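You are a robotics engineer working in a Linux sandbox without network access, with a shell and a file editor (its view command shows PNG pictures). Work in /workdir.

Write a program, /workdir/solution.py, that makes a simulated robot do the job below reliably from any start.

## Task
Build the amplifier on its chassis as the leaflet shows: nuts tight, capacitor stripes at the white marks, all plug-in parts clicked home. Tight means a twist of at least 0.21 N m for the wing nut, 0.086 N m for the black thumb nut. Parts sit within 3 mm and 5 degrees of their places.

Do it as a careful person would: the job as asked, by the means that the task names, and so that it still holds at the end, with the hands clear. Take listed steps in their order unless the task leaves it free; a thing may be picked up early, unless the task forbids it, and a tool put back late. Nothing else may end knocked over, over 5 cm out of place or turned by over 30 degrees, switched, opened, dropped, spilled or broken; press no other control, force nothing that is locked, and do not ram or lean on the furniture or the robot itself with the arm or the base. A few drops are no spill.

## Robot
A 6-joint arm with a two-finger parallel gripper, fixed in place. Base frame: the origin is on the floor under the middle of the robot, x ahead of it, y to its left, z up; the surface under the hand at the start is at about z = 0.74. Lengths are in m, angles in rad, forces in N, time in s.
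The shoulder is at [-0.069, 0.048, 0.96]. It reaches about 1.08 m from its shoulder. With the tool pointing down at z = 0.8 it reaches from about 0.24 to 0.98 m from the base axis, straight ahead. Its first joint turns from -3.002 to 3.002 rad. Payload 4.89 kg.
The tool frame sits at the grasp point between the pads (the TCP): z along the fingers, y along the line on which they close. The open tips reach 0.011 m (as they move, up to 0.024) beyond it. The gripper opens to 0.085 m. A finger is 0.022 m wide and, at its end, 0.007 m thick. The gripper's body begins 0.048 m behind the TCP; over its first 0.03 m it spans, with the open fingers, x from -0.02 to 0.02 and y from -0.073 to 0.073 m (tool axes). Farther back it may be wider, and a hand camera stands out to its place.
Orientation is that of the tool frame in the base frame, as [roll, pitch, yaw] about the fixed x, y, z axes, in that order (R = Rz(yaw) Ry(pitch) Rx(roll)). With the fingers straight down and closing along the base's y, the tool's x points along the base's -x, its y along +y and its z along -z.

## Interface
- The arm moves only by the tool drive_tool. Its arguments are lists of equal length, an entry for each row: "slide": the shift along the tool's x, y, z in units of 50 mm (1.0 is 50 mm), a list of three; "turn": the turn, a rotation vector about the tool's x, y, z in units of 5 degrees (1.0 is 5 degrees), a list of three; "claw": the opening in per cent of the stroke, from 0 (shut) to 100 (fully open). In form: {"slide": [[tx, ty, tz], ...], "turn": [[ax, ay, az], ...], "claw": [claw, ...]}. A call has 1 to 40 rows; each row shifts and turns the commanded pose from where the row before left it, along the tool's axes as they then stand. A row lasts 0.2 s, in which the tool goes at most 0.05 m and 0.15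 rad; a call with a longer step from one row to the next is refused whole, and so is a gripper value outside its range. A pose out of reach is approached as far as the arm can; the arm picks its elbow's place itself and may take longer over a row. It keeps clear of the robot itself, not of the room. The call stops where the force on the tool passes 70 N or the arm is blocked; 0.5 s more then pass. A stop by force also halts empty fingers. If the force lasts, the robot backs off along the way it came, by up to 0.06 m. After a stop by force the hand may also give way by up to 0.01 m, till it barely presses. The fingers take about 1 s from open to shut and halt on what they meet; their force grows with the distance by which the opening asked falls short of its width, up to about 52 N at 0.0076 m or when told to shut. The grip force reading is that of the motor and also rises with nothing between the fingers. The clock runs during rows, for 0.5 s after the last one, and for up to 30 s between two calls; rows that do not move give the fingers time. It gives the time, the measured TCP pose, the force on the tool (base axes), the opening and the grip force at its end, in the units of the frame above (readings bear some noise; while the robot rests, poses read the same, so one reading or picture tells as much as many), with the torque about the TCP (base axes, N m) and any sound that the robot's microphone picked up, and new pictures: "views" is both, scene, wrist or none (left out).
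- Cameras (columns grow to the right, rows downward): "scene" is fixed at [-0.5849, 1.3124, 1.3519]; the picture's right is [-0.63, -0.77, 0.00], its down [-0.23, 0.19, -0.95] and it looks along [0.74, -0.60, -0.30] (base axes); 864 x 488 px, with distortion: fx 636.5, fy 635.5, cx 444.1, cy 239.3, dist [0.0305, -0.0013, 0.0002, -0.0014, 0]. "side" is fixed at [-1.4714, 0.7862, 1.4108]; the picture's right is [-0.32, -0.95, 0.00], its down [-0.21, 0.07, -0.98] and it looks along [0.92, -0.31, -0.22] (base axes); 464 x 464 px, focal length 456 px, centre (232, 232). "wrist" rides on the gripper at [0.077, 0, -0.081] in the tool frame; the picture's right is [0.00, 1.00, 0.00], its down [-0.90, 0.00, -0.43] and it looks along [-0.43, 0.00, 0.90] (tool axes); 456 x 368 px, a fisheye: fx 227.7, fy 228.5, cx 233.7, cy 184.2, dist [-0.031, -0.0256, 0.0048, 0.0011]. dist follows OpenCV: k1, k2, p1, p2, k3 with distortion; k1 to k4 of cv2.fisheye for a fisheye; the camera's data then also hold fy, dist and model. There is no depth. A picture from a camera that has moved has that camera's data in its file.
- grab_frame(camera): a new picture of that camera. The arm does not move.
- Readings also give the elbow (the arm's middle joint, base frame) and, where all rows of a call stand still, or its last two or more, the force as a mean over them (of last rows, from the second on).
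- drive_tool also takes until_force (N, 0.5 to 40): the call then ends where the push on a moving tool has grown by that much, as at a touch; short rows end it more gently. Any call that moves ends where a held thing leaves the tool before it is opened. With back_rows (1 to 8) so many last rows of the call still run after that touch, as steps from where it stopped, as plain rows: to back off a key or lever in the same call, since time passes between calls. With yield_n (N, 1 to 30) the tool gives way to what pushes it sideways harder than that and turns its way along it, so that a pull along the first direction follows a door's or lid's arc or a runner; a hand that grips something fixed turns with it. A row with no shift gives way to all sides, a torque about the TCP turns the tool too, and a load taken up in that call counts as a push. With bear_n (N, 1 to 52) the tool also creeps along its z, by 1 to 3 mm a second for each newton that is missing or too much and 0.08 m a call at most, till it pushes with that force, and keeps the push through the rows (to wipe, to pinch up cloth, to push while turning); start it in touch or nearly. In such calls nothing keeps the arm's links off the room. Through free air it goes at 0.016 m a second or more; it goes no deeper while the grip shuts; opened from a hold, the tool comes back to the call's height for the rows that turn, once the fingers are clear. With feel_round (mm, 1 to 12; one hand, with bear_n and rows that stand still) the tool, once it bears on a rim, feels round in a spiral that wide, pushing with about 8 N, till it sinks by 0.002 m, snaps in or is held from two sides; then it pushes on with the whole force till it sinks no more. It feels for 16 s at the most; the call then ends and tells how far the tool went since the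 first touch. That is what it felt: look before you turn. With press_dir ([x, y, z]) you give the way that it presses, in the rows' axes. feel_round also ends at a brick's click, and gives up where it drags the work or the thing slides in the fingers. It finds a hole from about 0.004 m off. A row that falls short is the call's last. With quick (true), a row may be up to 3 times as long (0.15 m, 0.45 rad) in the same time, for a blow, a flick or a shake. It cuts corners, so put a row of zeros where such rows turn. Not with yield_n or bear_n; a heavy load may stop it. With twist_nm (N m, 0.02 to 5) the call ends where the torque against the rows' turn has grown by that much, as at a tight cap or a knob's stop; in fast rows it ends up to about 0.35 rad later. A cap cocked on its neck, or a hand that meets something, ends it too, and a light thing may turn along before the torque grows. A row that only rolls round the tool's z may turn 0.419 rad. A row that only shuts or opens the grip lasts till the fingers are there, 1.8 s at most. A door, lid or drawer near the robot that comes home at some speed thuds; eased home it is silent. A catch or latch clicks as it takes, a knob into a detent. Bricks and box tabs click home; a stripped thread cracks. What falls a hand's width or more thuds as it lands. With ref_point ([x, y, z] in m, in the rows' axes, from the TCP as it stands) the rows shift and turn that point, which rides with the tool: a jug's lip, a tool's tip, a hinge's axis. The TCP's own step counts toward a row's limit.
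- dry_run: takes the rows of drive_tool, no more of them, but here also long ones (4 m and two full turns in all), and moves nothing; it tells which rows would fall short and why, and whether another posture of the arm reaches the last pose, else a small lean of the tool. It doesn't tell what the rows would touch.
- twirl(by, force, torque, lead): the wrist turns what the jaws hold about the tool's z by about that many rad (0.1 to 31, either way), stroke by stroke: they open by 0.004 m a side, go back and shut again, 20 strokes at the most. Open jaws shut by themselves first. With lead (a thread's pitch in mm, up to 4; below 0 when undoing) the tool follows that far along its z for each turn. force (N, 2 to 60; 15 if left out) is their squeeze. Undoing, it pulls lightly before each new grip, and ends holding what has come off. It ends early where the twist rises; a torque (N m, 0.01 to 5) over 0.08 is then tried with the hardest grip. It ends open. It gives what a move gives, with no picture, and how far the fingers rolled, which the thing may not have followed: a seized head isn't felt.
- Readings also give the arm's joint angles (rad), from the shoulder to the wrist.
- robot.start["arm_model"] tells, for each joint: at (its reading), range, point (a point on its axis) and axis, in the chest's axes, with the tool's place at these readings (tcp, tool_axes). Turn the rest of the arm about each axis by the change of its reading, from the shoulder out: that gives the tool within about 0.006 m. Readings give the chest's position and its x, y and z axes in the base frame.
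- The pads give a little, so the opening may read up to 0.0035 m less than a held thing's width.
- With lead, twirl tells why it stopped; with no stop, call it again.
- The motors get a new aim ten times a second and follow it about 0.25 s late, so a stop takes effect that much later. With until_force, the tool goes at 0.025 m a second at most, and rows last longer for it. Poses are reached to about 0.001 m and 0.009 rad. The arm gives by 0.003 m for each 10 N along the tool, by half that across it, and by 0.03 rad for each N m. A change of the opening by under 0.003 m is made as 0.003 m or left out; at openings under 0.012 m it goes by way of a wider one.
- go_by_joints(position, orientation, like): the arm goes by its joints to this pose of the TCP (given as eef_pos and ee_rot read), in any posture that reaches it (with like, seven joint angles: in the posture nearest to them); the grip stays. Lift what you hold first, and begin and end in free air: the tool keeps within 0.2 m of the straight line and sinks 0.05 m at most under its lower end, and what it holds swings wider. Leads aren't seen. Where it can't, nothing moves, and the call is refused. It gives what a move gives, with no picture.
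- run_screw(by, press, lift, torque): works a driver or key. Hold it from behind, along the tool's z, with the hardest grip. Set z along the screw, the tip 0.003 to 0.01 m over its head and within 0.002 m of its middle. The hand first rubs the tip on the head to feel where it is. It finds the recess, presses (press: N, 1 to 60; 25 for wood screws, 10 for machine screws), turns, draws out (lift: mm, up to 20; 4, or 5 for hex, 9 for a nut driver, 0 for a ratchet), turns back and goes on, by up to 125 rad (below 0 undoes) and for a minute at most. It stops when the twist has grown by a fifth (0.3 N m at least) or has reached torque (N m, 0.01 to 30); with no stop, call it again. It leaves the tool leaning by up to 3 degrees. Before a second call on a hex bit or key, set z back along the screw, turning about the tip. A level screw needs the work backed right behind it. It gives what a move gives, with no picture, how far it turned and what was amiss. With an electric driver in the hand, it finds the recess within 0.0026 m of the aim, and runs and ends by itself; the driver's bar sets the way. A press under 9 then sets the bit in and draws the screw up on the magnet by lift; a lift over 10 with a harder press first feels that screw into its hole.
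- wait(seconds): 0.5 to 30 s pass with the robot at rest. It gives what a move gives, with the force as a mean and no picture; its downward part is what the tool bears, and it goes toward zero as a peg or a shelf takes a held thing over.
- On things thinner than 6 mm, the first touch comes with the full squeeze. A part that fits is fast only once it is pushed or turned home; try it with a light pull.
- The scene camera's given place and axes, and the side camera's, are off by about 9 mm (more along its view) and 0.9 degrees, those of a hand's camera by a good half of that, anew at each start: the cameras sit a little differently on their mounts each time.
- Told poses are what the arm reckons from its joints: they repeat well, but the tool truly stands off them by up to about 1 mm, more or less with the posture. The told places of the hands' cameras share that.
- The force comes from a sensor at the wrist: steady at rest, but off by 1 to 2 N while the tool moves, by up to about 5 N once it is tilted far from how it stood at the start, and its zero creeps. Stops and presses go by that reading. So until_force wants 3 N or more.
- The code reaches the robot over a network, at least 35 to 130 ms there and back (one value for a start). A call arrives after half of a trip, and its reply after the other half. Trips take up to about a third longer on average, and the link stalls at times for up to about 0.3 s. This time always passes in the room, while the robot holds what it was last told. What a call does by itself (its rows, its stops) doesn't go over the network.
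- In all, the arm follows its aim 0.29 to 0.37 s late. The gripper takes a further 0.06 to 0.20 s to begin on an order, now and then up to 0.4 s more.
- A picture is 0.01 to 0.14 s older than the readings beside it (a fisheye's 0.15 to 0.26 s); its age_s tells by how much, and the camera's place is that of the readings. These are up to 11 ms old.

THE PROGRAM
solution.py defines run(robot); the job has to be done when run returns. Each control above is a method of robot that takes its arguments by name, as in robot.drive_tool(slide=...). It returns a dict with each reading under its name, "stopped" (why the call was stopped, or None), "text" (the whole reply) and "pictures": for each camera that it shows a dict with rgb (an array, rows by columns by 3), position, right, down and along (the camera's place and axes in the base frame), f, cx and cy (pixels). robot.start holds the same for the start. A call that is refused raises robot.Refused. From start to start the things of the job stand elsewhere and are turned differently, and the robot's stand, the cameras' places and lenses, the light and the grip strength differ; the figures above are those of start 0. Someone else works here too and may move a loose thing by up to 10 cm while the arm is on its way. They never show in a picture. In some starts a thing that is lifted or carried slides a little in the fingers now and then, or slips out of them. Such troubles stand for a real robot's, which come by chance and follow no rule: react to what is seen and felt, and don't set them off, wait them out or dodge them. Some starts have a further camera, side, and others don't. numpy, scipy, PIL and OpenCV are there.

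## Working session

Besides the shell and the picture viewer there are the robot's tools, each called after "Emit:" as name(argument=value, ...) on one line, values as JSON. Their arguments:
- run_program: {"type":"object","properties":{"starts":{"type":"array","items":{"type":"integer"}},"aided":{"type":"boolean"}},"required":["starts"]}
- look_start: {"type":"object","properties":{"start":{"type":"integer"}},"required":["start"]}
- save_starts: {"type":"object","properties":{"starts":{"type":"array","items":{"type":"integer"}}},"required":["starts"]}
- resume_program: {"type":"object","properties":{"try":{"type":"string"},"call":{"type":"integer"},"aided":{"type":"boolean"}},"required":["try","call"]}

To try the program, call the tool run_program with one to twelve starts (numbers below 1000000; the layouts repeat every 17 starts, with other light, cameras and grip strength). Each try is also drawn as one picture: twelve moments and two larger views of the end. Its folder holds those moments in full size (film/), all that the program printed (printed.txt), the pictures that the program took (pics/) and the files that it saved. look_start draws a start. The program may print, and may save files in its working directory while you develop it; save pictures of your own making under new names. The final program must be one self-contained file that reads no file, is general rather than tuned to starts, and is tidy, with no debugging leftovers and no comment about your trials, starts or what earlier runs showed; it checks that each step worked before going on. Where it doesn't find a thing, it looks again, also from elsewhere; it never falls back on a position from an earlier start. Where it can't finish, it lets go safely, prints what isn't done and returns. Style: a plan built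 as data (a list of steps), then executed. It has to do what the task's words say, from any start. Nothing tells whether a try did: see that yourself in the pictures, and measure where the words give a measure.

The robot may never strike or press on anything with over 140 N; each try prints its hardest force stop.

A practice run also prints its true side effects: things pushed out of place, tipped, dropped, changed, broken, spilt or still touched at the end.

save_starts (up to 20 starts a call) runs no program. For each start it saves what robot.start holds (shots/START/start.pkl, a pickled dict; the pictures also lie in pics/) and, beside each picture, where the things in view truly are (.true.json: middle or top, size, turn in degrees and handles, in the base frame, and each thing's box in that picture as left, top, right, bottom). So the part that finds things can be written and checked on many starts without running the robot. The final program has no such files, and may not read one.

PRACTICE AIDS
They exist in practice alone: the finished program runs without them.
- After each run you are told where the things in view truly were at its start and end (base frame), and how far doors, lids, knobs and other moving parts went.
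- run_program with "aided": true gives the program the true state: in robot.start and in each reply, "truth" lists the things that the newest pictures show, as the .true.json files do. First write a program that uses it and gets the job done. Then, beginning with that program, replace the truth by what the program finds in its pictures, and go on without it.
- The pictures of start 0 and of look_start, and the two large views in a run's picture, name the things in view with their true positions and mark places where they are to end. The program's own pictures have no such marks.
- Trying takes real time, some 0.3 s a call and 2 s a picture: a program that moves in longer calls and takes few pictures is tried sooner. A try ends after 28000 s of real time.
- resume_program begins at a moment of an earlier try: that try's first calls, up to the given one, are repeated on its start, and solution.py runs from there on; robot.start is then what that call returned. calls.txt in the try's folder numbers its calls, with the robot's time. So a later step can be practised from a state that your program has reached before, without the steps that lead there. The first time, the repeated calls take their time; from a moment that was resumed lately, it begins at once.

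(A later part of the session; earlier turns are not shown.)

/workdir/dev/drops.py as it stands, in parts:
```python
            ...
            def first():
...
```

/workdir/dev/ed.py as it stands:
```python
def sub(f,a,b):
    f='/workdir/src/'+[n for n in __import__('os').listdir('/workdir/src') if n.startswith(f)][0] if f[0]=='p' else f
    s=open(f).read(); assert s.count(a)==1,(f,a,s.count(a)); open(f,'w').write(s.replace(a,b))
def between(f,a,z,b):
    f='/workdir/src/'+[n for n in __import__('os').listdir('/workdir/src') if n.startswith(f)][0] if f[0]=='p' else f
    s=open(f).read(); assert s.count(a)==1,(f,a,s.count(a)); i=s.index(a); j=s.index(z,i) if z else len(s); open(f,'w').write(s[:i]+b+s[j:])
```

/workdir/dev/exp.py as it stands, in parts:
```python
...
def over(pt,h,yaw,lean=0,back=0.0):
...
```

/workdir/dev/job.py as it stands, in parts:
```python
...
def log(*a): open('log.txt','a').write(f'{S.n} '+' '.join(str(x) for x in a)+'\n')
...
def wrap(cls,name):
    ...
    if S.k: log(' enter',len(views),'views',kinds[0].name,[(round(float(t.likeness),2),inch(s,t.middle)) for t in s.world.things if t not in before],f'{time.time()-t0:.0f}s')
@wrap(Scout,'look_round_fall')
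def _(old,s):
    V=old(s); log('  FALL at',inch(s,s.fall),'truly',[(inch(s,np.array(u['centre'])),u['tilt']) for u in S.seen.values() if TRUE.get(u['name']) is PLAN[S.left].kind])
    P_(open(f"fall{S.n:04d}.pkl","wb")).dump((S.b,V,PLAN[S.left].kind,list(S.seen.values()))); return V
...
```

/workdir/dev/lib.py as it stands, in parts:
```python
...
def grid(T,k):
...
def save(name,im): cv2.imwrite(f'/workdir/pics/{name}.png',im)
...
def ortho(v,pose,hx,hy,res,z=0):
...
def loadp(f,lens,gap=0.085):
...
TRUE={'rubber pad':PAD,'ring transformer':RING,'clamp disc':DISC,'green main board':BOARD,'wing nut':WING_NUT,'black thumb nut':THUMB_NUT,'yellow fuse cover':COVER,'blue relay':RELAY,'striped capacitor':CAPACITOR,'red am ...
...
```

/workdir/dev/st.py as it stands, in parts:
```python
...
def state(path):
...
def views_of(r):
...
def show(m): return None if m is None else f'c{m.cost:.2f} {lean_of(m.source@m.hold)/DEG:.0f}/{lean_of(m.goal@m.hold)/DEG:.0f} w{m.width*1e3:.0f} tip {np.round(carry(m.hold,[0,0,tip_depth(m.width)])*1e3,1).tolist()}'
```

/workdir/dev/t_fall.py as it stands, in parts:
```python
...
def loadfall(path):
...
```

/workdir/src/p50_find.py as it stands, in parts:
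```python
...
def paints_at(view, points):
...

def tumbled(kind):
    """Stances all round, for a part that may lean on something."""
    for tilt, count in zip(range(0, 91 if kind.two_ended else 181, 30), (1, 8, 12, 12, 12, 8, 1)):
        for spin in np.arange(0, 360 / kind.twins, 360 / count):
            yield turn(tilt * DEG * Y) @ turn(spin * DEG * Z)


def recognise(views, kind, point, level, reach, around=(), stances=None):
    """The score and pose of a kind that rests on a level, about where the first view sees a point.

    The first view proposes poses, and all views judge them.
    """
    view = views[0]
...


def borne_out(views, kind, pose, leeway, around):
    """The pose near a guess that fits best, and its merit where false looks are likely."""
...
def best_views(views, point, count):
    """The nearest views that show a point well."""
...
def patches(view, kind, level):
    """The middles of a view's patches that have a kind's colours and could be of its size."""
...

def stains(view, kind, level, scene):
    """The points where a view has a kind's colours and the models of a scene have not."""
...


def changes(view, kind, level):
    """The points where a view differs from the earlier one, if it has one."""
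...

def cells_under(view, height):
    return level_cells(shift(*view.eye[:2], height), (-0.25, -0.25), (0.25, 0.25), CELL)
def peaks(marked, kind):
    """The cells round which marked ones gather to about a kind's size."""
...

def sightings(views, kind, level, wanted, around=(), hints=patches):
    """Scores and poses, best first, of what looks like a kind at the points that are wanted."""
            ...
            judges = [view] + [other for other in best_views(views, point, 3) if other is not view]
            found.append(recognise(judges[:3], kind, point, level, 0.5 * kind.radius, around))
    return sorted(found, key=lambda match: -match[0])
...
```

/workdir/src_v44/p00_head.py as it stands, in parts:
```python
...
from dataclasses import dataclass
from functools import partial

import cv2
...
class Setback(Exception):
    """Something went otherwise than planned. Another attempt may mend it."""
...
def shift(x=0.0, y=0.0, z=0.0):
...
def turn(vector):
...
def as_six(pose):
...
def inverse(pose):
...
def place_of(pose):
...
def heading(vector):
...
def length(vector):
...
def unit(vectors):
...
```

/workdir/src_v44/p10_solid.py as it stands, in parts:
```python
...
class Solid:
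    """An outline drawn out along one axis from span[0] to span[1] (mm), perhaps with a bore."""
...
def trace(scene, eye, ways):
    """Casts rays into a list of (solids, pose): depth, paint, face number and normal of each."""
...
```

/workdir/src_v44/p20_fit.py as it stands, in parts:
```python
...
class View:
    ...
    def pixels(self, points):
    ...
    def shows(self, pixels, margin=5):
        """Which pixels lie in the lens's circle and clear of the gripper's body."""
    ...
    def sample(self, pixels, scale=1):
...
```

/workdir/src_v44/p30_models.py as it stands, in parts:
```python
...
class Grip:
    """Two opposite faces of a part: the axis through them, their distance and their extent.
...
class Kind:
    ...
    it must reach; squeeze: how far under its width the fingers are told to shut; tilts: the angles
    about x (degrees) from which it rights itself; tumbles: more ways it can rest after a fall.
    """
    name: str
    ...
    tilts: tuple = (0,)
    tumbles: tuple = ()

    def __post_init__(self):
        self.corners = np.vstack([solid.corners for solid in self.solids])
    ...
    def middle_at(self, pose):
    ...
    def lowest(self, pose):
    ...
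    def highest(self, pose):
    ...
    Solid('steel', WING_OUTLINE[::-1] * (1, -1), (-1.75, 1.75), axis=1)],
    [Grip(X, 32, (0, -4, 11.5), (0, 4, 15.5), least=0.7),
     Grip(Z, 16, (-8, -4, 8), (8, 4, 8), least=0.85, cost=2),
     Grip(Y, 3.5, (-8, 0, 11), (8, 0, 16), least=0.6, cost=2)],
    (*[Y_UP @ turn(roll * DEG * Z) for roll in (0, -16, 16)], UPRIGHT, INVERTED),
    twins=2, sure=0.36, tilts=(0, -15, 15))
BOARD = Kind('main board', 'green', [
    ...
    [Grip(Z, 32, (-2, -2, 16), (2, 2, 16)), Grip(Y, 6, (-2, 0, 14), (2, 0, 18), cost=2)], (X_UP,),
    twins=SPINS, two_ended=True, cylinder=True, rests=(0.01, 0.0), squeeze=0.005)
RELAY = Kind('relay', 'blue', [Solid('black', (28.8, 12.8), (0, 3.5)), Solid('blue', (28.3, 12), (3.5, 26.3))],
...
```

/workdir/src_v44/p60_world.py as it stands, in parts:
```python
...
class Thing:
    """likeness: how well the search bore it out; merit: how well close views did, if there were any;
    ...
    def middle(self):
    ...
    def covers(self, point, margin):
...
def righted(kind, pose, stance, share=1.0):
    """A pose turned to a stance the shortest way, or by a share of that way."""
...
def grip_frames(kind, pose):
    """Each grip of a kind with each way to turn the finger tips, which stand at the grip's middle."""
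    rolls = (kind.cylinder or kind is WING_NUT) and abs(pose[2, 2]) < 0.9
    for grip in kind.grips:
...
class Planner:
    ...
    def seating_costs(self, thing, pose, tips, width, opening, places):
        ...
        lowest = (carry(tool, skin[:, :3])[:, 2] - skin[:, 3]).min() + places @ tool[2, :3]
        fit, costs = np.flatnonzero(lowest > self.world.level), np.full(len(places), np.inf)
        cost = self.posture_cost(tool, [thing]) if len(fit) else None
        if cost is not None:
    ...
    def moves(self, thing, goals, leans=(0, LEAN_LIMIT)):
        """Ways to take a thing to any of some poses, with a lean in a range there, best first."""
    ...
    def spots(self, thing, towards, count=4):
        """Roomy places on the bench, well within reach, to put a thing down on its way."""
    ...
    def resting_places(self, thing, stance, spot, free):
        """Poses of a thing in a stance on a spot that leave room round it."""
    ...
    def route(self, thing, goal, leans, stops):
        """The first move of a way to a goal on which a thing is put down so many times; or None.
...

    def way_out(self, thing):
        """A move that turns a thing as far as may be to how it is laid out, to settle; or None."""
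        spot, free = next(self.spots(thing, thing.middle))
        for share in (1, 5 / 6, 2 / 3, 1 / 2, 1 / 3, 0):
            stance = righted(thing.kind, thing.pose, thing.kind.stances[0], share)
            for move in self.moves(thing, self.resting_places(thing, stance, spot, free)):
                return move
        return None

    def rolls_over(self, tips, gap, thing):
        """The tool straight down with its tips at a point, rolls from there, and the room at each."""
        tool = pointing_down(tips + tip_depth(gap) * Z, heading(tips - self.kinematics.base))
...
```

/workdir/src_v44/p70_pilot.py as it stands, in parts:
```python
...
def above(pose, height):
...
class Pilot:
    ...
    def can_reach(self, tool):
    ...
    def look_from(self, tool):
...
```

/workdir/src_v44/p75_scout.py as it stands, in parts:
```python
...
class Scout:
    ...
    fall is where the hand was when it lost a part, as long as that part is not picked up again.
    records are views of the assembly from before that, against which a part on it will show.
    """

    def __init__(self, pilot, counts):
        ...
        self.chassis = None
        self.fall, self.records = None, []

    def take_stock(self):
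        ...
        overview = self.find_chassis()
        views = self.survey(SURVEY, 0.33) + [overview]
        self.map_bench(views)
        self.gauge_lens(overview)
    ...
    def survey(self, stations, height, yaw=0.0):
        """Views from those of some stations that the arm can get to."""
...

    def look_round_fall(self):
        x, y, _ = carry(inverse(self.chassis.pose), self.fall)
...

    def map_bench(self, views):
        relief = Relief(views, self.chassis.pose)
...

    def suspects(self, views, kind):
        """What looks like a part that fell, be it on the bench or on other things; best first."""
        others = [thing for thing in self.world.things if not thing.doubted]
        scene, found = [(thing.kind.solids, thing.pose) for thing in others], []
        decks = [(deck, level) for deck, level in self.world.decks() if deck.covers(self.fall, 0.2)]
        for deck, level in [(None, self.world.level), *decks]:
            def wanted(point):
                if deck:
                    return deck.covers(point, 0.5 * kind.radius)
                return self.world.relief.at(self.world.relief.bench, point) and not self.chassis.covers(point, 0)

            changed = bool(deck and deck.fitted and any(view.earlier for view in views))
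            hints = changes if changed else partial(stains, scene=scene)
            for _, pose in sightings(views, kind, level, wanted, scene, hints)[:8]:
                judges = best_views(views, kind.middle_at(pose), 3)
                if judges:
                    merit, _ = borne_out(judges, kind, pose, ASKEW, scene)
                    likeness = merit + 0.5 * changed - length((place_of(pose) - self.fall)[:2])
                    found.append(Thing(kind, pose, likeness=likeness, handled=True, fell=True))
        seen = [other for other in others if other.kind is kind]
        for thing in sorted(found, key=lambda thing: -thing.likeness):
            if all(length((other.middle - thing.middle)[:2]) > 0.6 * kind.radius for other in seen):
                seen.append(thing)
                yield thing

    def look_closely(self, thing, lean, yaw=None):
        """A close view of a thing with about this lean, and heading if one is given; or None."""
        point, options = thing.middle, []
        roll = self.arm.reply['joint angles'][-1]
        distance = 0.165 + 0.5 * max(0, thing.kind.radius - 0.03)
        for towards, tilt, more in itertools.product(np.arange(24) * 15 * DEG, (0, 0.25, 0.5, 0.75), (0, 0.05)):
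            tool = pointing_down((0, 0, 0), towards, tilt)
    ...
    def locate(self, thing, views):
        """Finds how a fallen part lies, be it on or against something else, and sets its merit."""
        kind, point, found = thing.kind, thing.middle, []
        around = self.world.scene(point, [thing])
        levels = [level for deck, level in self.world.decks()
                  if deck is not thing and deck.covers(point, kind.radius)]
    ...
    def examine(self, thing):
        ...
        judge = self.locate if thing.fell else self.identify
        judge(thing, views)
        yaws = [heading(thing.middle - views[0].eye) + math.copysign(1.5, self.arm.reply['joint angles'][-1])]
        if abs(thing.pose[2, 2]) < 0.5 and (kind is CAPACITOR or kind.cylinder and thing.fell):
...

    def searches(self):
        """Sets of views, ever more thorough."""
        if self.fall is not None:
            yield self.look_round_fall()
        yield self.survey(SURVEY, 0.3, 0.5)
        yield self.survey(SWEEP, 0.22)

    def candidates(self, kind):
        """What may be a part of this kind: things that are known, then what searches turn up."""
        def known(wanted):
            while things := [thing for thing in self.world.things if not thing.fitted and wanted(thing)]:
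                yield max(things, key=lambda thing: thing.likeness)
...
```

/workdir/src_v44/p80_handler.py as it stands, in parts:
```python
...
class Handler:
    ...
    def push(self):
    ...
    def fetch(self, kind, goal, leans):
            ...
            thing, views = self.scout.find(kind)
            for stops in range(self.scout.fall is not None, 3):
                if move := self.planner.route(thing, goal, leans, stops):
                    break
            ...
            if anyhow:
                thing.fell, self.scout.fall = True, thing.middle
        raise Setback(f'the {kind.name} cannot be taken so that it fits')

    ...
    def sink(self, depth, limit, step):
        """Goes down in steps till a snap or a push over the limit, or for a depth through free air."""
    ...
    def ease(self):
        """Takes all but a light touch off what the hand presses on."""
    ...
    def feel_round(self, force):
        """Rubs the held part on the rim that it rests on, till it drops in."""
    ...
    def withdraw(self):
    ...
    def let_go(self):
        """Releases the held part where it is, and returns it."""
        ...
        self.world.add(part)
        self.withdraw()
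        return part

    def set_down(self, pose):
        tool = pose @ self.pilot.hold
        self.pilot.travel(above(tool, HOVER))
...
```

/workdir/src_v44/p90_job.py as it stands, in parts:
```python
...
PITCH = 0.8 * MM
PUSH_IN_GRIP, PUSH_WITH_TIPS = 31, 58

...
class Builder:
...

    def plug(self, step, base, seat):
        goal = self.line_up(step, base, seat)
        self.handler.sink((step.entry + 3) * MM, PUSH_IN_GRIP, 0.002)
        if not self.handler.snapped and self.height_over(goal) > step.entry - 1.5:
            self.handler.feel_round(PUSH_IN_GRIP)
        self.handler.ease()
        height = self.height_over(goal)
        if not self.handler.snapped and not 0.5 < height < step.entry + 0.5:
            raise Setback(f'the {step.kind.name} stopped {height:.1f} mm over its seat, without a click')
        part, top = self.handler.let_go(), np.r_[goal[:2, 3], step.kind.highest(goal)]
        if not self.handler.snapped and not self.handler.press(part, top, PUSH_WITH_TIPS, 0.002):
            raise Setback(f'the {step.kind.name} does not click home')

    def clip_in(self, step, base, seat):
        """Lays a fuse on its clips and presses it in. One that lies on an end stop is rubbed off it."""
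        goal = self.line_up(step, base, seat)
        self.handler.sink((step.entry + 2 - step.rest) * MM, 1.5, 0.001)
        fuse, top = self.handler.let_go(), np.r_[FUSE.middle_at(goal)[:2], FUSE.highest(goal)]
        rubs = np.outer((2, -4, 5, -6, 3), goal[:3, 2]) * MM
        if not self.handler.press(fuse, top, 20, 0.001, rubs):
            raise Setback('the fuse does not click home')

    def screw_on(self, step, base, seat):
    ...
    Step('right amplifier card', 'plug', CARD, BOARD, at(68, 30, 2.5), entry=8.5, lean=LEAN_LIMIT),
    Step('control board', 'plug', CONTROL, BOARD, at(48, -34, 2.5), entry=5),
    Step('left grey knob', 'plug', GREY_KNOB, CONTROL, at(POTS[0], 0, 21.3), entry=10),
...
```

```bash
cd /workdir; python - <<'E'
import sys; sys.path.insert(0,'dev')
from ed import *
# models
sub('p30',"""    [Grip(X, 32, (0, -4, 11.5), (0, 4, 15.5), least=0.7),
     Grip(Z, 16, (-8, -4, 8), (8, 4, 8), least=0.85, cost=2),""","""    [Grip(X, 32, (0, -4, 11.5), (0, 4, 15.5), least=0.7),
     Grip(X, 32, (0, -1.5, 11.5), (0, 1.5, 15.5), least=0.5, cost=2),
     Grip(Z, 16, (-8, -1.5, 8), (8, 1.5, 8), least=0.8, cost=2),""")
sub('p30',"""    (*[Y_UP @ turn(roll * DEG * Z) for roll in (0, -16, 16)], UPRIGHT, INVERTED),
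    twins=2, sure=0.36, tilts=(0, -15, 15))""","""    (*[Y_UP @ turn(roll * DEG * Z) for roll in (0, -16, 16)], UPRIGHT),
    twins=2, sure=0.36, tilts=(0, -15, 15), tumbles=(turn(124 * DEG * X), INVERTED))""")
sub('p30',"rests=(0.01, 0.0), squeeze=0.005)","rests=(0.01, 0.0), squeeze=0.005, cradled=True)")
sub('p30',"    tumbles: tuple = ()\n","    tumbles: tuple = ()\n    cradled: bool = False\n")
sub('p30',"""tumbles: more ways it can rest after a fall.
""","""tumbles: more ways it can rest after a fall;
    cradled: what it rests on is as wide as itself, so the fingers have to stay over that.
""")
sub('p60',"rolls = (kind.cylinder or kind is WING_NUT) and abs(pose[2, 2]) < 0.9","rolls = kind.cylinder and abs(pose[2, 2]) < 0.9")
sub('p60',"""        fit, costs = np.flatnonzero(lowest > self.world.level), np.full(len(places), np.inf)
""","""        floor = thing.kind.lowest(pose) + MM if thing.kind.cradled else self.world.level
        fit, costs = np.flatnonzero(lowest > floor), np.full(len(places), np.inf)
""")
between('p60',"    def way_out(self","    def rolls_over",'''    def way_out(self, thing):
        """A move that turns a thing as far as may be to how it is laid out, to settle; or None."""
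        spot, free = next(self.spots(thing, thing.middle))
        for share, height in itertools.product((1, 5 / 6, 2 / 3, 1 / 2, 1 / 3, 0), (0, 0.005)):
            stance = righted(thing.kind, thing.pose, thing.kind.stances[0], share)
            goals = [shift(0, 0, height) @ pose for pose in self.resting_places(thing, stance, spot, free)]
            for move in self.moves(thing, goals):
                return move
        return None

''')
sub('p80',"""            for stops in range(self.scout.fall is not None, 3):
""","""            for stops in (0, 1, 2) if self.scout.fall is None or kind is BOARD else (1, 2, 0):
""")
sub('p90',"at(48, -34, 2.5), entry=5)","at(46, -34, 2.5), entry=5)")
between('p90',"    def plug(self","    def clip_in",'''    def plug(self, step, base, seat):
        """Pushes a part in. Only one that has passed its socket's rim gets more than a grip's push."""
        goal, handler = self.line_up(step, base, seat), self.handler

        def on_rim():
            return not handler.snapped and self.height_over(goal) > step.entry - 2.5

        handler.sink((step.entry + 3) * MM, PUSH_IN_GRIP, 0.002)
        if on_rim():
            handler.feel_round(PUSH_IN_GRIP)
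        handler.ease()
        if on_rim() or not handler.snapped and self.height_over(goal) < -1:
            raise Setback(f'the {step.kind.name} stopped {self.height_over(goal):.1f} mm over its seat')
        if step.kind is CONTROL and not handler.snapped:
            handler.sink(0.003, PUSH_ON_LEDGE, 0.002)
            if not handler.snapped:
                raise Setback('the control board does not click home')
        part = handler.let_go()
        if not handler.snapped:
            handler.press(part, np.r_[goal[:2, 3], step.kind.highest(goal)], PUSH_WITH_TIPS, 0.002)

''')
sub('p90',"""        if not self.handler.press(fuse, top, 20, 0.001, rubs):
            raise Setback('the fuse does not click home')
""","""        self.handler.press(fuse, top, 20, 0.001, rubs)
""")
sub('p90',"PUSH_IN_GRIP, PUSH_WITH_TIPS = 31, 58","""# Pushes (N): by the pads' friction, with the open tips on a part's ledge, and with the shut tips.
PUSH_IN_GRIP, PUSH_ON_LEDGE, PUSH_WITH_TIPS = 31, 46, 50""")
sub('p80',"""        self.withdraw()
        return self.snapped
""","""        self.withdraw()
        if not self.snapped:
            self.scout.lose_track(part)
            raise Setback(f'the {part.kind.name} does not click home')
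""")
sub('p80',"""                thing.fell, self.scout.fall = True, thing.middle
""","""                self.scout.lose_track(thing)
""")
# finding
between('p50',"def stains(","def cells_under",'''def changes(view, kind, level, newer=()):
    """The points where something other than wood has turned up since the earlier view.

    newer are models of things that are known to have come since.
    """
    cells = cells_under(view, level + kind.middle[2])
    old, new = (either.sample(either.pixels(cells), 1.5) for either in (view.earlier, view))
    paints = paints_at(view, cells)
    shown = (paints != HAND) & (paints_at(view.earlier, cells) != HAND)
    new *= np.median(old[shown] / (new[shown] + 1), 0)
    slack = 5 + 0.06 * old + 0.15 * cv2.morphologyEx(old, cv2.MORPH_GRADIENT, np.ones((3, 3)))
    changed = shown & (np.abs(new - old) > slack).any(-1) & ~np.isin(paints, (BENCH, WOOD))
    changed[changed] = np.isinf(trace(newer, view.eye, unit(cells[changed] - view.eye))[0])
    return cells[peaks(changed, kind)]


''')
sub('p50',"def sightings(views, kind, level, wanted, around=(), hints=patches):","def sightings(views, kind, level, wanted, around=(), hints=patches, stances=None):")
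sub('p50',"0.5 * kind.radius, around))","0.5 * kind.radius, around, stances))")
between('p50',"def tumbled(","def recognise",'''def tumbled(kind):
    """Stances all round, for a part that may lean on something. The main board is too broad to tip over."""
    tilts = (10, 20) if kind is BOARD else range(0, 91 if kind.two_ended else 181, 30)
    for tilt in tilts:
        count = 1 if tilt in (0, 180) else 12 if 60 <= tilt <= 120 else 8
        for spin in np.arange(0, 360 / kind.twins, 360 / count):
            yield turn(tilt * DEG * Y) @ turn(spin * DEG * Z)


''')
sub('p75',"""    records are views of the assembly from before that, against which a part on it will show.
""","""    A fallen part shows against earlier views: records of the assembly, and those of the stock.
""")
sub('p75',"        self.fall, self.records = None, []\n","        self.fall, self.records, self.stock = None, [], []\n")
sub('p75',"""        views = self.survey(SURVEY, 0.33) + [overview]
""","""        self.stock = self.survey(SURVEY, 0.33)
        views = self.stock + [overview]
""")
between('p75',"    def look_round_fall","    def map_bench",'''    def lose_track(self, thing):
        """Notes that a part may have moved or toppled where it was left."""
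        thing.fell, self.fall = True, thing.middle

    def revisit(self, earlier_views):
        views = []
        for earlier in earlier_views:
            if self.pilot.can_reach(earlier.tool):
                views.append(self.pilot.look_from(earlier.tool))
                views[-1].earlier = earlier
        return views

''')
between('p75',"    def suspects(","    def look_closely",'''    def suspects(self, views, kind):
        """What looks like a part that fell, be it on the bench or on other things; best first."""
        others = [thing for thing in self.world.things if not thing.doubted]
        scene, found = [(thing.kind.solids, thing.pose) for thing in others], []
        built = [(thing.kind.solids, thing.pose) for thing in others if thing.fitted]
        decks = [(deck, level) for deck, level in self.world.decks() if deck.covers(self.fall, 0.2)]
        for deck, level in [(None, self.world.level), *decks]:
            def wanted(point):
                if deck:
                    return deck.covers(point, 0.5 * kind.radius)
                return self.world.relief.at(self.world.relief.bench, point) and not self.chassis.covers(point, 0)

            def hints(view, *sought):
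                if view.earlier is None:
                    return [point for point in patches(view, *sought)
                            if not any(thing.covers(point, 0) for thing in others)]
                return changes(view, *sought, () if view.earlier in self.records else built)

            for _, pose in sightings(views, kind, level, wanted, scene, hints, kind.stances + kind.tumbles)[:8]:
                judges = best_views(views, kind.middle_at(pose), 3)
                if judges:
                    merit, _ = borne_out(judges, kind, pose, ASKEW, scene)
                    likeness = merit - length((place_of(pose) - self.fall)[:2])
                    found.append(Thing(kind, pose, likeness=likeness, handled=True, fell=True))
        seen = [other for other in others if other.kind is kind]
        for thing in sorted(found, key=lambda thing: -thing.likeness):
            if all(length((other.middle - thing.middle)[:2]) > 0.6 * kind.radius for other in seen):
                seen.append(thing)
                yield thing

''')
sub('p75',"""        kind, point, found = thing.kind, thing.middle, []
        around = self.world.scene(point, [thing])
""","""        kind, point = thing.kind, thing.middle
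        around = self.world.scene(point, [thing])
        merit, pose = borne_out(views, kind, thing.pose, ASKEW, around)
        found = [(merit - 0.15, pose)]
""")
between('p75',"        yaws = [heading(thing.middle - views[0].eye)","        judge(thing, views)\n        if thing.kind is CAPACITOR",'''        yaw = heading(thing.middle - views[0].eye) + math.copysign(1.5, self.arm.reply['joint angles'][-1])
        if abs(thing.pose[2, 2]) < 0.5 and kind.cylinder and (kind is CAPACITOR or thing.fell):
            yaw = heading(thing.pose[:3, 2])
        views += filter(None, [self.look_closely(thing, 0.5, yaw + more) for more in (0, math.pi)])
''')
between('p75',"    def searches(self","    def candidates",'''    def searches(self):
        """Sets of views, ever more thorough."""
        if self.fall is None:
            yield self.survey(SURVEY, 0.3, 0.5)
        else:
            nearest = sorted(self.stock, key=lambda view: length(view.eye - self.fall))
            yield self.revisit(nearest[:3] + self.records)
            yield self.revisit(nearest[3:])
        yield self.survey(SWEEP, 0.22)

''')
sub('p00',"from functools import partial\n","")
sub('/workdir/dev/job.py',"""@wrap(Scout,'look_round_fall')
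def _(old,s):
    V=old(s); log(""","""@wrap(Scout,'revisit')
def _(old,s,e):
    V=old(s,e); log(""")
E
grep -n "partial" src/*.py; cat > dev/t_loc.py <<'E'
from t_fall import *
for a in sys.argv[1:]:
    r,n=a.split(':'); b,V,t,p0,truth=loadfall(glob.glob(f'/workdir/runs/*_start{r}/ex{int(n):04d}.pkl')[-1])
    t.pose=p0; t0=time.time(); b.scout.locate(t,V[:1]); b.scout.locate(t,V)
    u=[u for u in truth if TRUE.get(u['name']) is t.kind]
    C=b.scout.chassis.pose; bases={CHASSIS:C,BOARD:C@PLAN[4].seat}; bases[CONTROL]=bases[BOARD]@PLAN[15].seat
    step=next(s for s in PLAN if s.kind is t.kind); goal=above(bases[step.base]@step.seat,step.rest*MM); t1=time.time()
    for stops in (0,1,2) if t.kind is BOARD else (1,2,0):
        m=b.planner.route(t,goal,(0,step.lean),stops)
        if m: break
    print(a,t.kind.name,f'{t.merit:.2f}',t.pose[2,:3].round(2),[(((t.middle-x['centre'])*1e3).round(1).tolist(),x['tilt']) for x in u][:1],stops,show(m) if m else ('OUT',show(b.planner.way_out(t))),f'{t1-t0:.0f}s {time.time()-t1:.0f}s',flush=True)
E
cd dev; (python t_loc.py 62:998 63:1059 64:1120 67:1221 68:1323 69:1119 70:1237 72:1133 73:1020 > /tmp/o1 &  python t_loc.py 63:259 63:274 73:621 65:130 66:579 65:172 66:449 > /tmp/o2; wait); cat /tmp/o1 /tmp/o2
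```

```text
62:998 main board 0.84 [-0.15  0.16  0.98] [([-0.8, -1.4, 1.2], 13)] 0 c-0.55 13/0 w20 tip [-15.0, -0.0, 5.0] 27s 8s
63:1059 main board 1.31 [ 0. -0.  1.] [([-0.4, -0.2, 0.5], 0)] 0 c-0.99 0/0 w20 tip [-15.0, -0.0, 5.0] 7s 5s
64:1120 main board 1.03 [ 0. -0.  1.] [([2.0, -0.2, 0.1], 0)] 0 c-0.81 15/15 w12 tip [-18.2, 0.0, 6.1] 3s 1s
67:1221 main board 0.84 [ 0.18 -0.2   0.96] [([0.8, 0.8, -0.6], 16)] 0 c-0.45 16/0 w20 tip [-15.0, -0.0, 5.0] 35s 5s
68:1323 main board 0.82 [-0.03  0.29  0.96] [([-0.7, -0.2, -0.9], 17)] 0 c-0.91 2/15 w20 tip [-15.0, -3.4, 5.2] 26s 3s
69:1119 main board 1.09 [ 0.01 -0.16  0.99] [([-0.4, -0.6, 0.5], 9)] 0 c-0.95 9/0 w20 tip [-15.0, -0.0, 5.0] 8s 5s
70:1237 main board 1.02 [0.01 0.02 1.  ] [([-0.8, 0.0, -0.0], 1)] 0 c-0.98 1/0 w20 tip [-15.0, -0.0, 5.0] 28s 5s
72:1133 main board 0.80 [0.11 0.1  0.99] [] 0 c-0.65 9/0 w20 tip [-15.0, -0.0, 5.0] 35s 5s
73:1020 main board 0.95 [-0.19  0.06  0.98] [([0.7, -0.1, 0.5], 11)] 0 c-0.64 6/15 w12 tip [-11.8, 0.0, 6.1] 36s 4s
63:259 wing nut 0.84 [-0.29  0.96  0.02] [([-0.5, -0.0, -0.2], 90)] 0 ('OUT', 'c1.49 2/15 w16 tip [-0.9, 3.4, 8.0]') 2s 2s
63:274 wing nut 0.85 [-0.28  0.96 -0.  ] [([-0.1, -0.1, 0.6], 90)] 2 c1.52 16/0 w16 tip [0.0, -2.5, 8.0] 2s 4s
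73:621 wing nut 0.76 [-0.28  0.96 -0.  ] [([0.9, -0.5, 0.1], 90)] 0 ('OUT', 'c1.21 1/15 w16 tip [-1.2, 4.4, 8.0]') 5s 2s
65:130 wing nut 0.72 [ 0.    0.83 -0.56] [([-0.2, -0.7, -0.1], 124)] 2 c1.88 4/30 w32 tip [0.0, -0.1, 15.9] 4s 1s
66:579 rubber pad 1.33 [-0.42  0.38  0.82] [([0.6, 0.3, -0.6], 35)] 0 ('OUT', None) 0s 19s
65:172 clamp disc 0.95 [-0.36  0.28  0.89] [([-0.0, -0.5, 0.3], 27)] 1 c-0.25 27/0 w48 tip [6.3, -5.0, 4.0] 1s 2s
66:449 clamp disc 1.09 [-0.19  0.16  0.97] [([0.8, 0.6, -0.5], 14)] 0 ('OUT', None) 0s 9s
```

```bash
cd /workdir/dev; cat > t_rest.py <<'E'
from st import *
from scipy.optimize import minimize
def build(L,W,H,D,T,S): return [Solid('wood',(L,W),(0,H)),*[Solid('wood',D,(H,T),(x,0)) for x in (-S/2,S/2)]]
ims=[]
for r in sorted(glob.glob('/workdir/runs/042*/'))[:12]:
    sts=sorted(glob.glob(r+'st*.pkl')); b=state(sts[0]); V,lens=views_of(r); w=b.world
    pad,disc=[next((t for t in w.things if t.kind is k),None) for k in (PAD,DISC)]
    if not pad or not disc: continue
    mid=(pad.middle+disc.middle)/2; P=shift(*mid[:2],w.level)@turn(heading(disc.middle-pad.middle)*Z)
    print(r[-3:],round(length(pad.middle-disc.middle)*1e3,1),round((pad.middle[2]-w.level)*1e3),round((disc.middle[2]-w.level)*1e3),np.round(as_six(inverse(b.scout.chassis.pose)@P),3))
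    n0=int(re.search(r'(\d+) == wing nut',open(r+'log.txt').read()).group(1))
    vs=[loadp(f,lens,g) for n,(f,g) in V.items() if n0<n<n0+200]
    vs=[v for v in vs if v.shows(v.pixels(mid),50) and length(v.eye-mid)<.24 and v.eye[2]-mid[2]>.1]
    for v in vs[:1]: ims.append(cv2.resize(ortho(v,P,.08,.04,.0003,.008),None,fx=.85,fy=.85))
    if len(ims)<3 and vs: ims.append(cv2.resize(ortho(vs[0],P,.08,.04,.0003,.02),None,fx=.85,fy=.85))
save('a',grid(ims[:9],3))
E
python t_rest.py
```

```text
46/ 86.8 22 22 [-0.361 -0.017  0.     0.    -0.     1.35 ]
47/ 86.6 22 22 [-0.283 -0.022 -0.    -0.    -0.     1.515]
48/ 86.8 22 22 [-0.328 -0.051  0.     0.     0.     1.616]
49/ 85.8 22 22 [-0.302  0.017 -0.    -0.    -0.     1.624]
50/ 86.8 22 22 [-0.325 -0.033  0.     0.     0.     1.553]
51/ 83.9 22 22 [-0.32  -0.009  0.     0.    -0.     1.569]
52/ 85.5 22 22 [-0.301 -0.012  0.     0.     0.     1.419]
53/ 83.3 22 22 [-0.245  0.01   0.     0.     0.     1.92 ]
54/ 83.8 22 22 [-0.341 -0.009  0.     0.     0.     1.199]
55/ 85.3 22 22 [-0.301 -0.023  0.     0.     0.     1.921]
56/ 83.4 22 22 [-0.309 -0.008 -0.     0.    -0.     1.637]
57/ 84.5 22 22 [-0.341 -0.006  0.     0.     0.     1.601]
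```

View /workdir/pics/a.png

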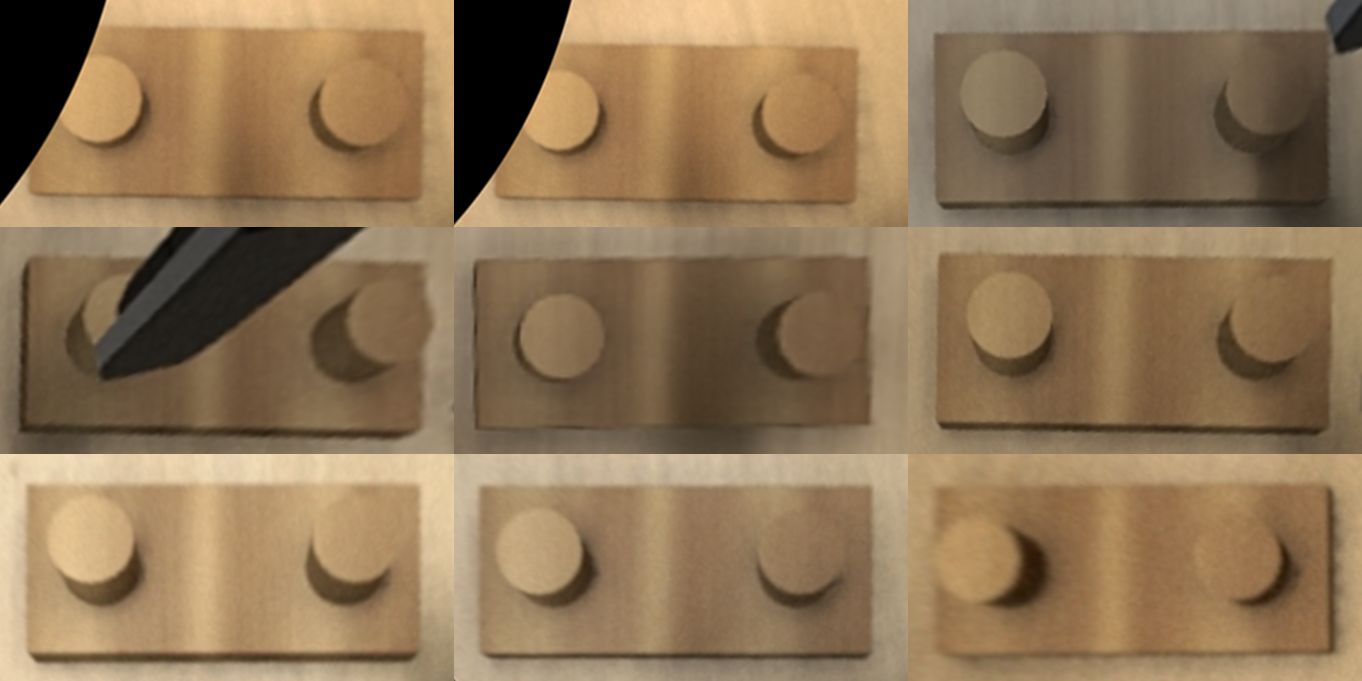

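```bash
cd /workdir; wc -l src/*.py; cat src/p00*.py src/p05*.py src/p10*.py
```

```text
    88 src/p00_head.py
    49 src/p05_hand.py
   173 src/p10_solid.py
   289 src/p20_fit.py
   169 src/p30_models.py
   159 src/p40_arm.py
   298 src/p50_find.py
   336 src/p60_world.py
    66 src/p70_pilot.py
   321 src/p75_scout.py
   180 src/p80_handler.py
   251 src/p90_job.py
  2379 total
"""Builds the stereo amplifier on its chassis, in the order of its leaflet.

Every part has a small solid model. The models are fitted to the hand camera's pictures to find
the parts, and they serve to plan grips and ways that are free. The job is the list PLAN.
"""
import itertools
import math
from dataclasses import dataclass

import cv2
import numpy as np
from scipy.spatial.transform import Rotation

MM = 0.001
DEG = math.pi / 180
X, Y, Z = np.eye(3)
BENCH_HEIGHT = 0.74
HIGH = 1.06


class Setback(Exception):
    """Something went otherwise than planned. Another attempt may mend it."""


class Impasse(Exception):
    """Something went wrong that another attempt would only make worse."""


# ---------------------------------------------------------------- poses (4 x 4 matrices)

def shift(x=0.0, y=0.0, z=0.0):
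    pose = np.eye(4)
    pose[:3, 3] = x, y, z
    return pose


def turn(vector):
    pose = np.eye(4)
    pose[:3, :3] = Rotation.from_rotvec(vector).as_matrix()
    return pose


def nudge(six):
    """The pose for a shift (three numbers) and a rotation vector (three more)."""
    return shift(*six[:3]) @ turn(six[3:])


def as_six(pose):
    return np.r_[pose[:3, 3], Rotation.from_matrix(pose[:3, :3]).as_rotvec()]


def inverse(pose):
    back = np.eye(4)
    back[:3, :3] = pose[:3, :3].T
    back[:3, 3] = -pose[:3, 3] @ pose[:3, :3]
    return back


def carry(pose, points):
    return np.asarray(points) @ pose[:3, :3].T + pose[:3, 3]


def place_of(pose):
    return pose[:3, 3]


def turned_about(pose, point, vector):
    return shift(*point) @ turn(vector) @ shift(*-np.asarray(point)) @ pose


def heading(vector):
    return math.atan2(vector[1], vector[0])


def length(vector):
    return float(np.linalg.norm(vector))


def lengths(vectors):
    return np.sqrt(np.einsum('...k,...k->...', vectors, vectors))


def unit(vectors):
    return vectors / np.maximum(lengths(vectors), 1e-12)[..., None]


def wrapped(angle):
    return (angle + math.pi) % math.tau - math.pi
# ---------------------------------------------------------------- the gripper's shape

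STROKE = 0.085
FINGER_LINK = 0.05715
CAMERA_IN_TOOL = shift(0.0774, 0.0, -0.0814) @ turn(-25.5 * DEG * Y) @ turn(90 * DEG * Z)


def link_angle(gap):
    return math.asin(gap / 2 / FINGER_LINK - 0.096)


def tip_depth(gap):
    """How far the finger tips reach beyond the TCP at this opening."""
    return 0.011 + FINGER_LINK * (math.cos(link_angle(gap)) - math.cos(link_angle(STROKE)))


def finger_solids(gap):
    tip, half = tip_depth(gap) / MM, gap / 2 / MM
    return [Solid('hand', size, span, (0, side * (half + size[1] / 2)))
            for side in (-1, 1)
            for size, span in (((22, 7.5), (tip - 38, tip)), ((16, 13), (tip - 38, tip - 14)),
                               ((28, 32), (tip - 80, tip - 40)))]


def finger_points(gap):
    """Points on both fingers' skin, and the room that each of them wants."""
    tip, half = tip_depth(gap) / MM, gap / 2 / MM
    points = []
    for back, wide, thick, room, count in (
            (0, 11, 7.5, 0.4, 7), (2, 11, 7.5, 0.4, 3), (4, 11, 7.5, 0.4, 3), (6, 11, 8, 0.4, 3),
            (9, 11, 9, 0.6, 5), (14, 11, 13, 0.8, 5), (22, 11, 13, 1, 3), (30, 11, 14, 1, 3),
            (40, 14, 31, 1, 5), (52, 19, 33, 3, 3), (68, 19, 36, 3, 3)):
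        points += [(x * wide, side * (half + y * thick), tip - back, room)
                   for x in np.linspace(-1, 1, count) for side in (-1, 1)
                   for y in ((0, 0.33, 0.67, 1) if back in (0, 40) else (0, 1))]
    return np.array(points) * MM


# Balls (x, y, z, radius) that hold the gripper's body and the camera, with room to spare.
HAND_BALLS = np.array([(0, y, -68, 25) for y in (-45, -22, 0, 22, 45)]
                      + [(0, 0, z, 44) for z in (-105, -135, -165, -195)]
                      + [(84, 0, -92, 25), (58, 0, -106, 20), (-30, 0, -95, 26)]) * MM


def finger_balls(gap):
    """Balls that hold the fingers on their way through the air."""
    tip, half = tip_depth(gap) / MM, gap / 2 / MM
    return np.array([(0, side * (half + out), tip - back, radius) for side in (-1, 1) for back, out, radius
                     in ((4, 4, 16), (22, 7, 18), (48, 16, 27), (72, 18, 29))]) * MM
# ---------------------------------------------------------------- solid models

# Colour under neutral light, and how far highlights may stray from it.
PAINTS = {
    'bench': ((182, 156, 118), 8), 'hand': ((40, 37, 33), 15), 'wood': ((140, 108, 72), 7),
    'chassis': ((96, 105, 111), 14), 'brass': ((110, 92, 42), 20), 'steel': ((148, 146, 140), 42),
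    'black': ((48, 45, 41), 13), 'white': ((196, 190, 176), 22), 'grey': ((118, 114, 108), 20),
    'green': ((45, 96, 57), 11), 'blue': ((55, 82, 136), 26), 'navy': ((54, 51, 53), 17),
    'red': ((122, 48, 41), 19), 'yellow': ((192, 156, 55), 22), 'orange': ((165, 88, 40), 18),
    'fins': ((126, 124, 118), 36), 'gold': ((160, 130, 55), 12), 'paper': ((205, 200, 192), 15),
}
PAINT_NAMES = list(PAINTS)
COLOURS = np.array([colour for colour, _ in PAINTS.values()], float)
GLOSS = np.array([gloss for _, gloss in PAINTS.values()], float)
BENCH, HAND, WOOD, BLACK = (PAINT_NAMES.index(name) for name in ('bench', 'hand', 'wood', 'black'))


class Circle:
    def __init__(self, radius):
        self.radius = radius
        self.corners = radius * np.array([[math.cos(a), math.sin(a)]
                                          for a in np.arange(12) * math.tau / 12])

    def crossing(self, start, ways):
        """Where rays enter and leave, with the normal and the number of the side at the entry."""
        a, b = np.maximum((ways ** 2).sum(1), 1e-12), ways @ start
        square = b * b - a * (start @ start - self.radius ** 2)
        root = np.sqrt(np.maximum(square, 0))
        enter = np.where(square > 0, (-b - root) / a, 1e3)
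        leave = np.where(square > 0, (-b + root) / a, -1e3)
        normal = (start + ways * enter[:, None]) / self.radius
        return enter, leave, normal, np.zeros(len(ways), int)

    def rim(self, spacing):
        count = max(8, int(math.tau * self.radius / spacing))
        angles = (np.arange(count) + 0.5) * math.tau / count
        out = np.c_[np.cos(angles), np.sin(angles)]
        return self.radius * out, out @ [[0, 1], [-1, 0]]

    def uprights(self, eye):
        spread = math.acos(min(1.0, self.radius / max(length(eye), 1e-9)))
        angles = heading(eye) + np.array([-spread, spread])
        return self.radius * np.c_[np.cos(angles), np.sin(angles)]

    def distance(self, points):
        return np.hypot(points[:, 0], points[:, 1]) - self.radius


class Polygon:
    """Convex, with its corners counter-clockwise."""

    def __init__(self, corners):
        self.corners = np.array(corners, float)
        self.sides = np.roll(self.corners, -1, 0) - self.corners
        self.normals = unit(self.sides) @ [[0, -1], [1, 0]]
        self.offsets = (self.normals * self.corners).sum(1)

    def crossing(self, start, ways):
        slope = ways @ self.normals.T
        t = (self.offsets - self.normals @ start) / np.where(np.abs(slope) < 1e-9, 1e-9, slope)
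        entries = np.where(slope <= -1e-9, t, -1e3)
        side = entries.argmax(1)
        return entries.max(1), np.where(slope > -1e-9, t, 1e3).min(1), self.normals[side], side

    def rim(self, spacing):
        points, ways = [], []
        for corner, side in zip(self.corners, self.sides):
            count = max(1, int(length(side) / spacing))
            points.append(corner + np.outer((np.arange(count) + 0.5) / count, side))
            ways.append(np.tile(unit(side), (count, 1)))
        return np.vstack(points), np.vstack(ways)

    def uprights(self, eye):
        return self.corners

    def distance(self, points):
        return (self.normals @ points.T - self.offsets[:, None]).max(0)


def outline(size):
    """From millimetres: a diameter, a rectangle's two sides, or a list of corners."""
    if np.ndim(size) == 0:
        return Circle(size * MM / 2)
    if np.ndim(size) == 1:
        return Polygon(np.array([[-1, -1], [1, -1], [1, 1], [-1, 1]]) * size * MM / 2)
    return Polygon(np.array(size) * MM)


class Solid:
    """An outline drawn out along one axis from span[0] to span[1] (mm), perhaps with a bore."""

    def __init__(self, paint, size, span, at=(0, 0), bore=None, axis=2, sharp=True):
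        self.paint = PAINT_NAMES.index(paint)
        self.outline = outline(size)
        self.bore = None if bore is None else outline(bore)
        self.low, self.high = span[0] * MM, span[1] * MM
        self.axes = np.roll(np.eye(3), 2 - axis, 0)
        self.origin = np.array([at[0], at[1], 0]) * MM
        self.sharp = sharp
        self.corners = self.outward(self.drawn_out(self.outline.corners, (self.low, self.high)))
        self.middle = (self.corners.min(0) + self.corners.max(0)) / 2
        self.radius = lengths(self.corners - self.middle).max() * 1.04

    @staticmethod
    def drawn_out(points, heights):
        return np.vstack([np.c_[points, np.full(len(points), h)] for h in heights])

    def inward(self, points):
        return points @ self.axes.T - self.origin

    def outward(self, points):
        return (points + self.origin) @ self.axes

    def cast(self, eye, ways):
        """For each ray: the depth of its hit (inf for none), the normal and the face's number."""
        start, ways = self.inward(eye), ways @ self.axes.T
        rise = np.where(np.abs(ways[:, 2]) < 1e-9, 1e-9, ways[:, 2])
        ends = np.array([(self.low - start[2]) / rise, (self.high - start[2]) / rise])
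        enter, leave, normal, side = self.outline.crossing(start[:2], ways[:, :2])
        on_end = ends.min(0) > enter
        depth, leave = np.maximum(enter, ends.min(0)), np.minimum(leave, ends.max(0))
        normal = np.where(on_end[:, None], np.outer(-np.sign(rise), Z), np.c_[normal, 0 * rise])
        face = np.where(on_end, 0, 2 + side)
        if self.bore is not None:
            first, last, _, _ = self.bore.crossing(start[:2], ways[:, :2])
            inside = (first <= depth) & (depth < last)
            depth, face = np.where(inside, last, depth), np.where(inside, 1, face)
            normal[inside] = 0
        return np.where((depth < leave) & (depth > 0), depth, np.inf), normal @ self.axes, face

    def edges(self, eye, spacing):
        """Points on the edges that may show from the eye, and the edges' directions."""
        points, ways = [], []
        for shape in filter(None, (self.outline, self.bore)):
            rim, along = shape.rim(spacing)
            points.append(self.drawn_out(rim, (self.low, self.high)))
            ways.append(self.drawn_out(along, (0, 0)))
        count = int((self.high - self.low) / spacing)
        if count:
            heights = self.low + (np.arange(count) + 0.5) / count * (self.high - self.low)
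            points.append(self.drawn_out(self.outline.uprights(self.inward(eye)[:2]), heights))
            ways.append(np.tile(Z, (len(points[-1]), 1)))
        return self.outward(np.vstack(points)), np.vstack(ways) @ self.axes

    def distance(self, points):
        local = self.inward(points)
        across = self.outline.distance(local[:, :2])
        if self.bore is not None:
            across = np.maximum(across, -self.bore.distance(local[:, :2]))
        along = np.maximum(self.low - local[:, 2], local[:, 2] - self.high)
        return (np.hypot(np.maximum(across, 0), np.maximum(along, 0))
                + np.minimum(np.maximum(across, along), 0))


def trace(scene, eye, ways):
    """Casts rays into a list of (solids, pose): depth, paint, face number and normal of each."""
    depth = np.full(len(ways), np.inf)
    paint, face = np.full(len(ways), BENCH), np.zeros(len(ways), int)
    normal = np.tile(Z, (len(ways), 1))
    number = 0
    for solids, pose in scene:
        start, local = carry(inverse(pose), eye), ways @ pose[:3, :3]
        for solid in solids:
            number += 16
            towards = solid.middle - start
            near = np.flatnonzero((local @ towards) ** 2 > towards @ towards - solid.radius ** 2)
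            if len(near):
                t, out, side = solid.cast(start, local[near])
                first = t < depth[near] - 1e-6
                hit = near[first]
                depth[hit], paint[hit], face[hit] = t[first], solid.paint, number + side[first]
                normal[hit] = out[first] @ pose[:3, :3].T
    return depth, paint, face, normal
```

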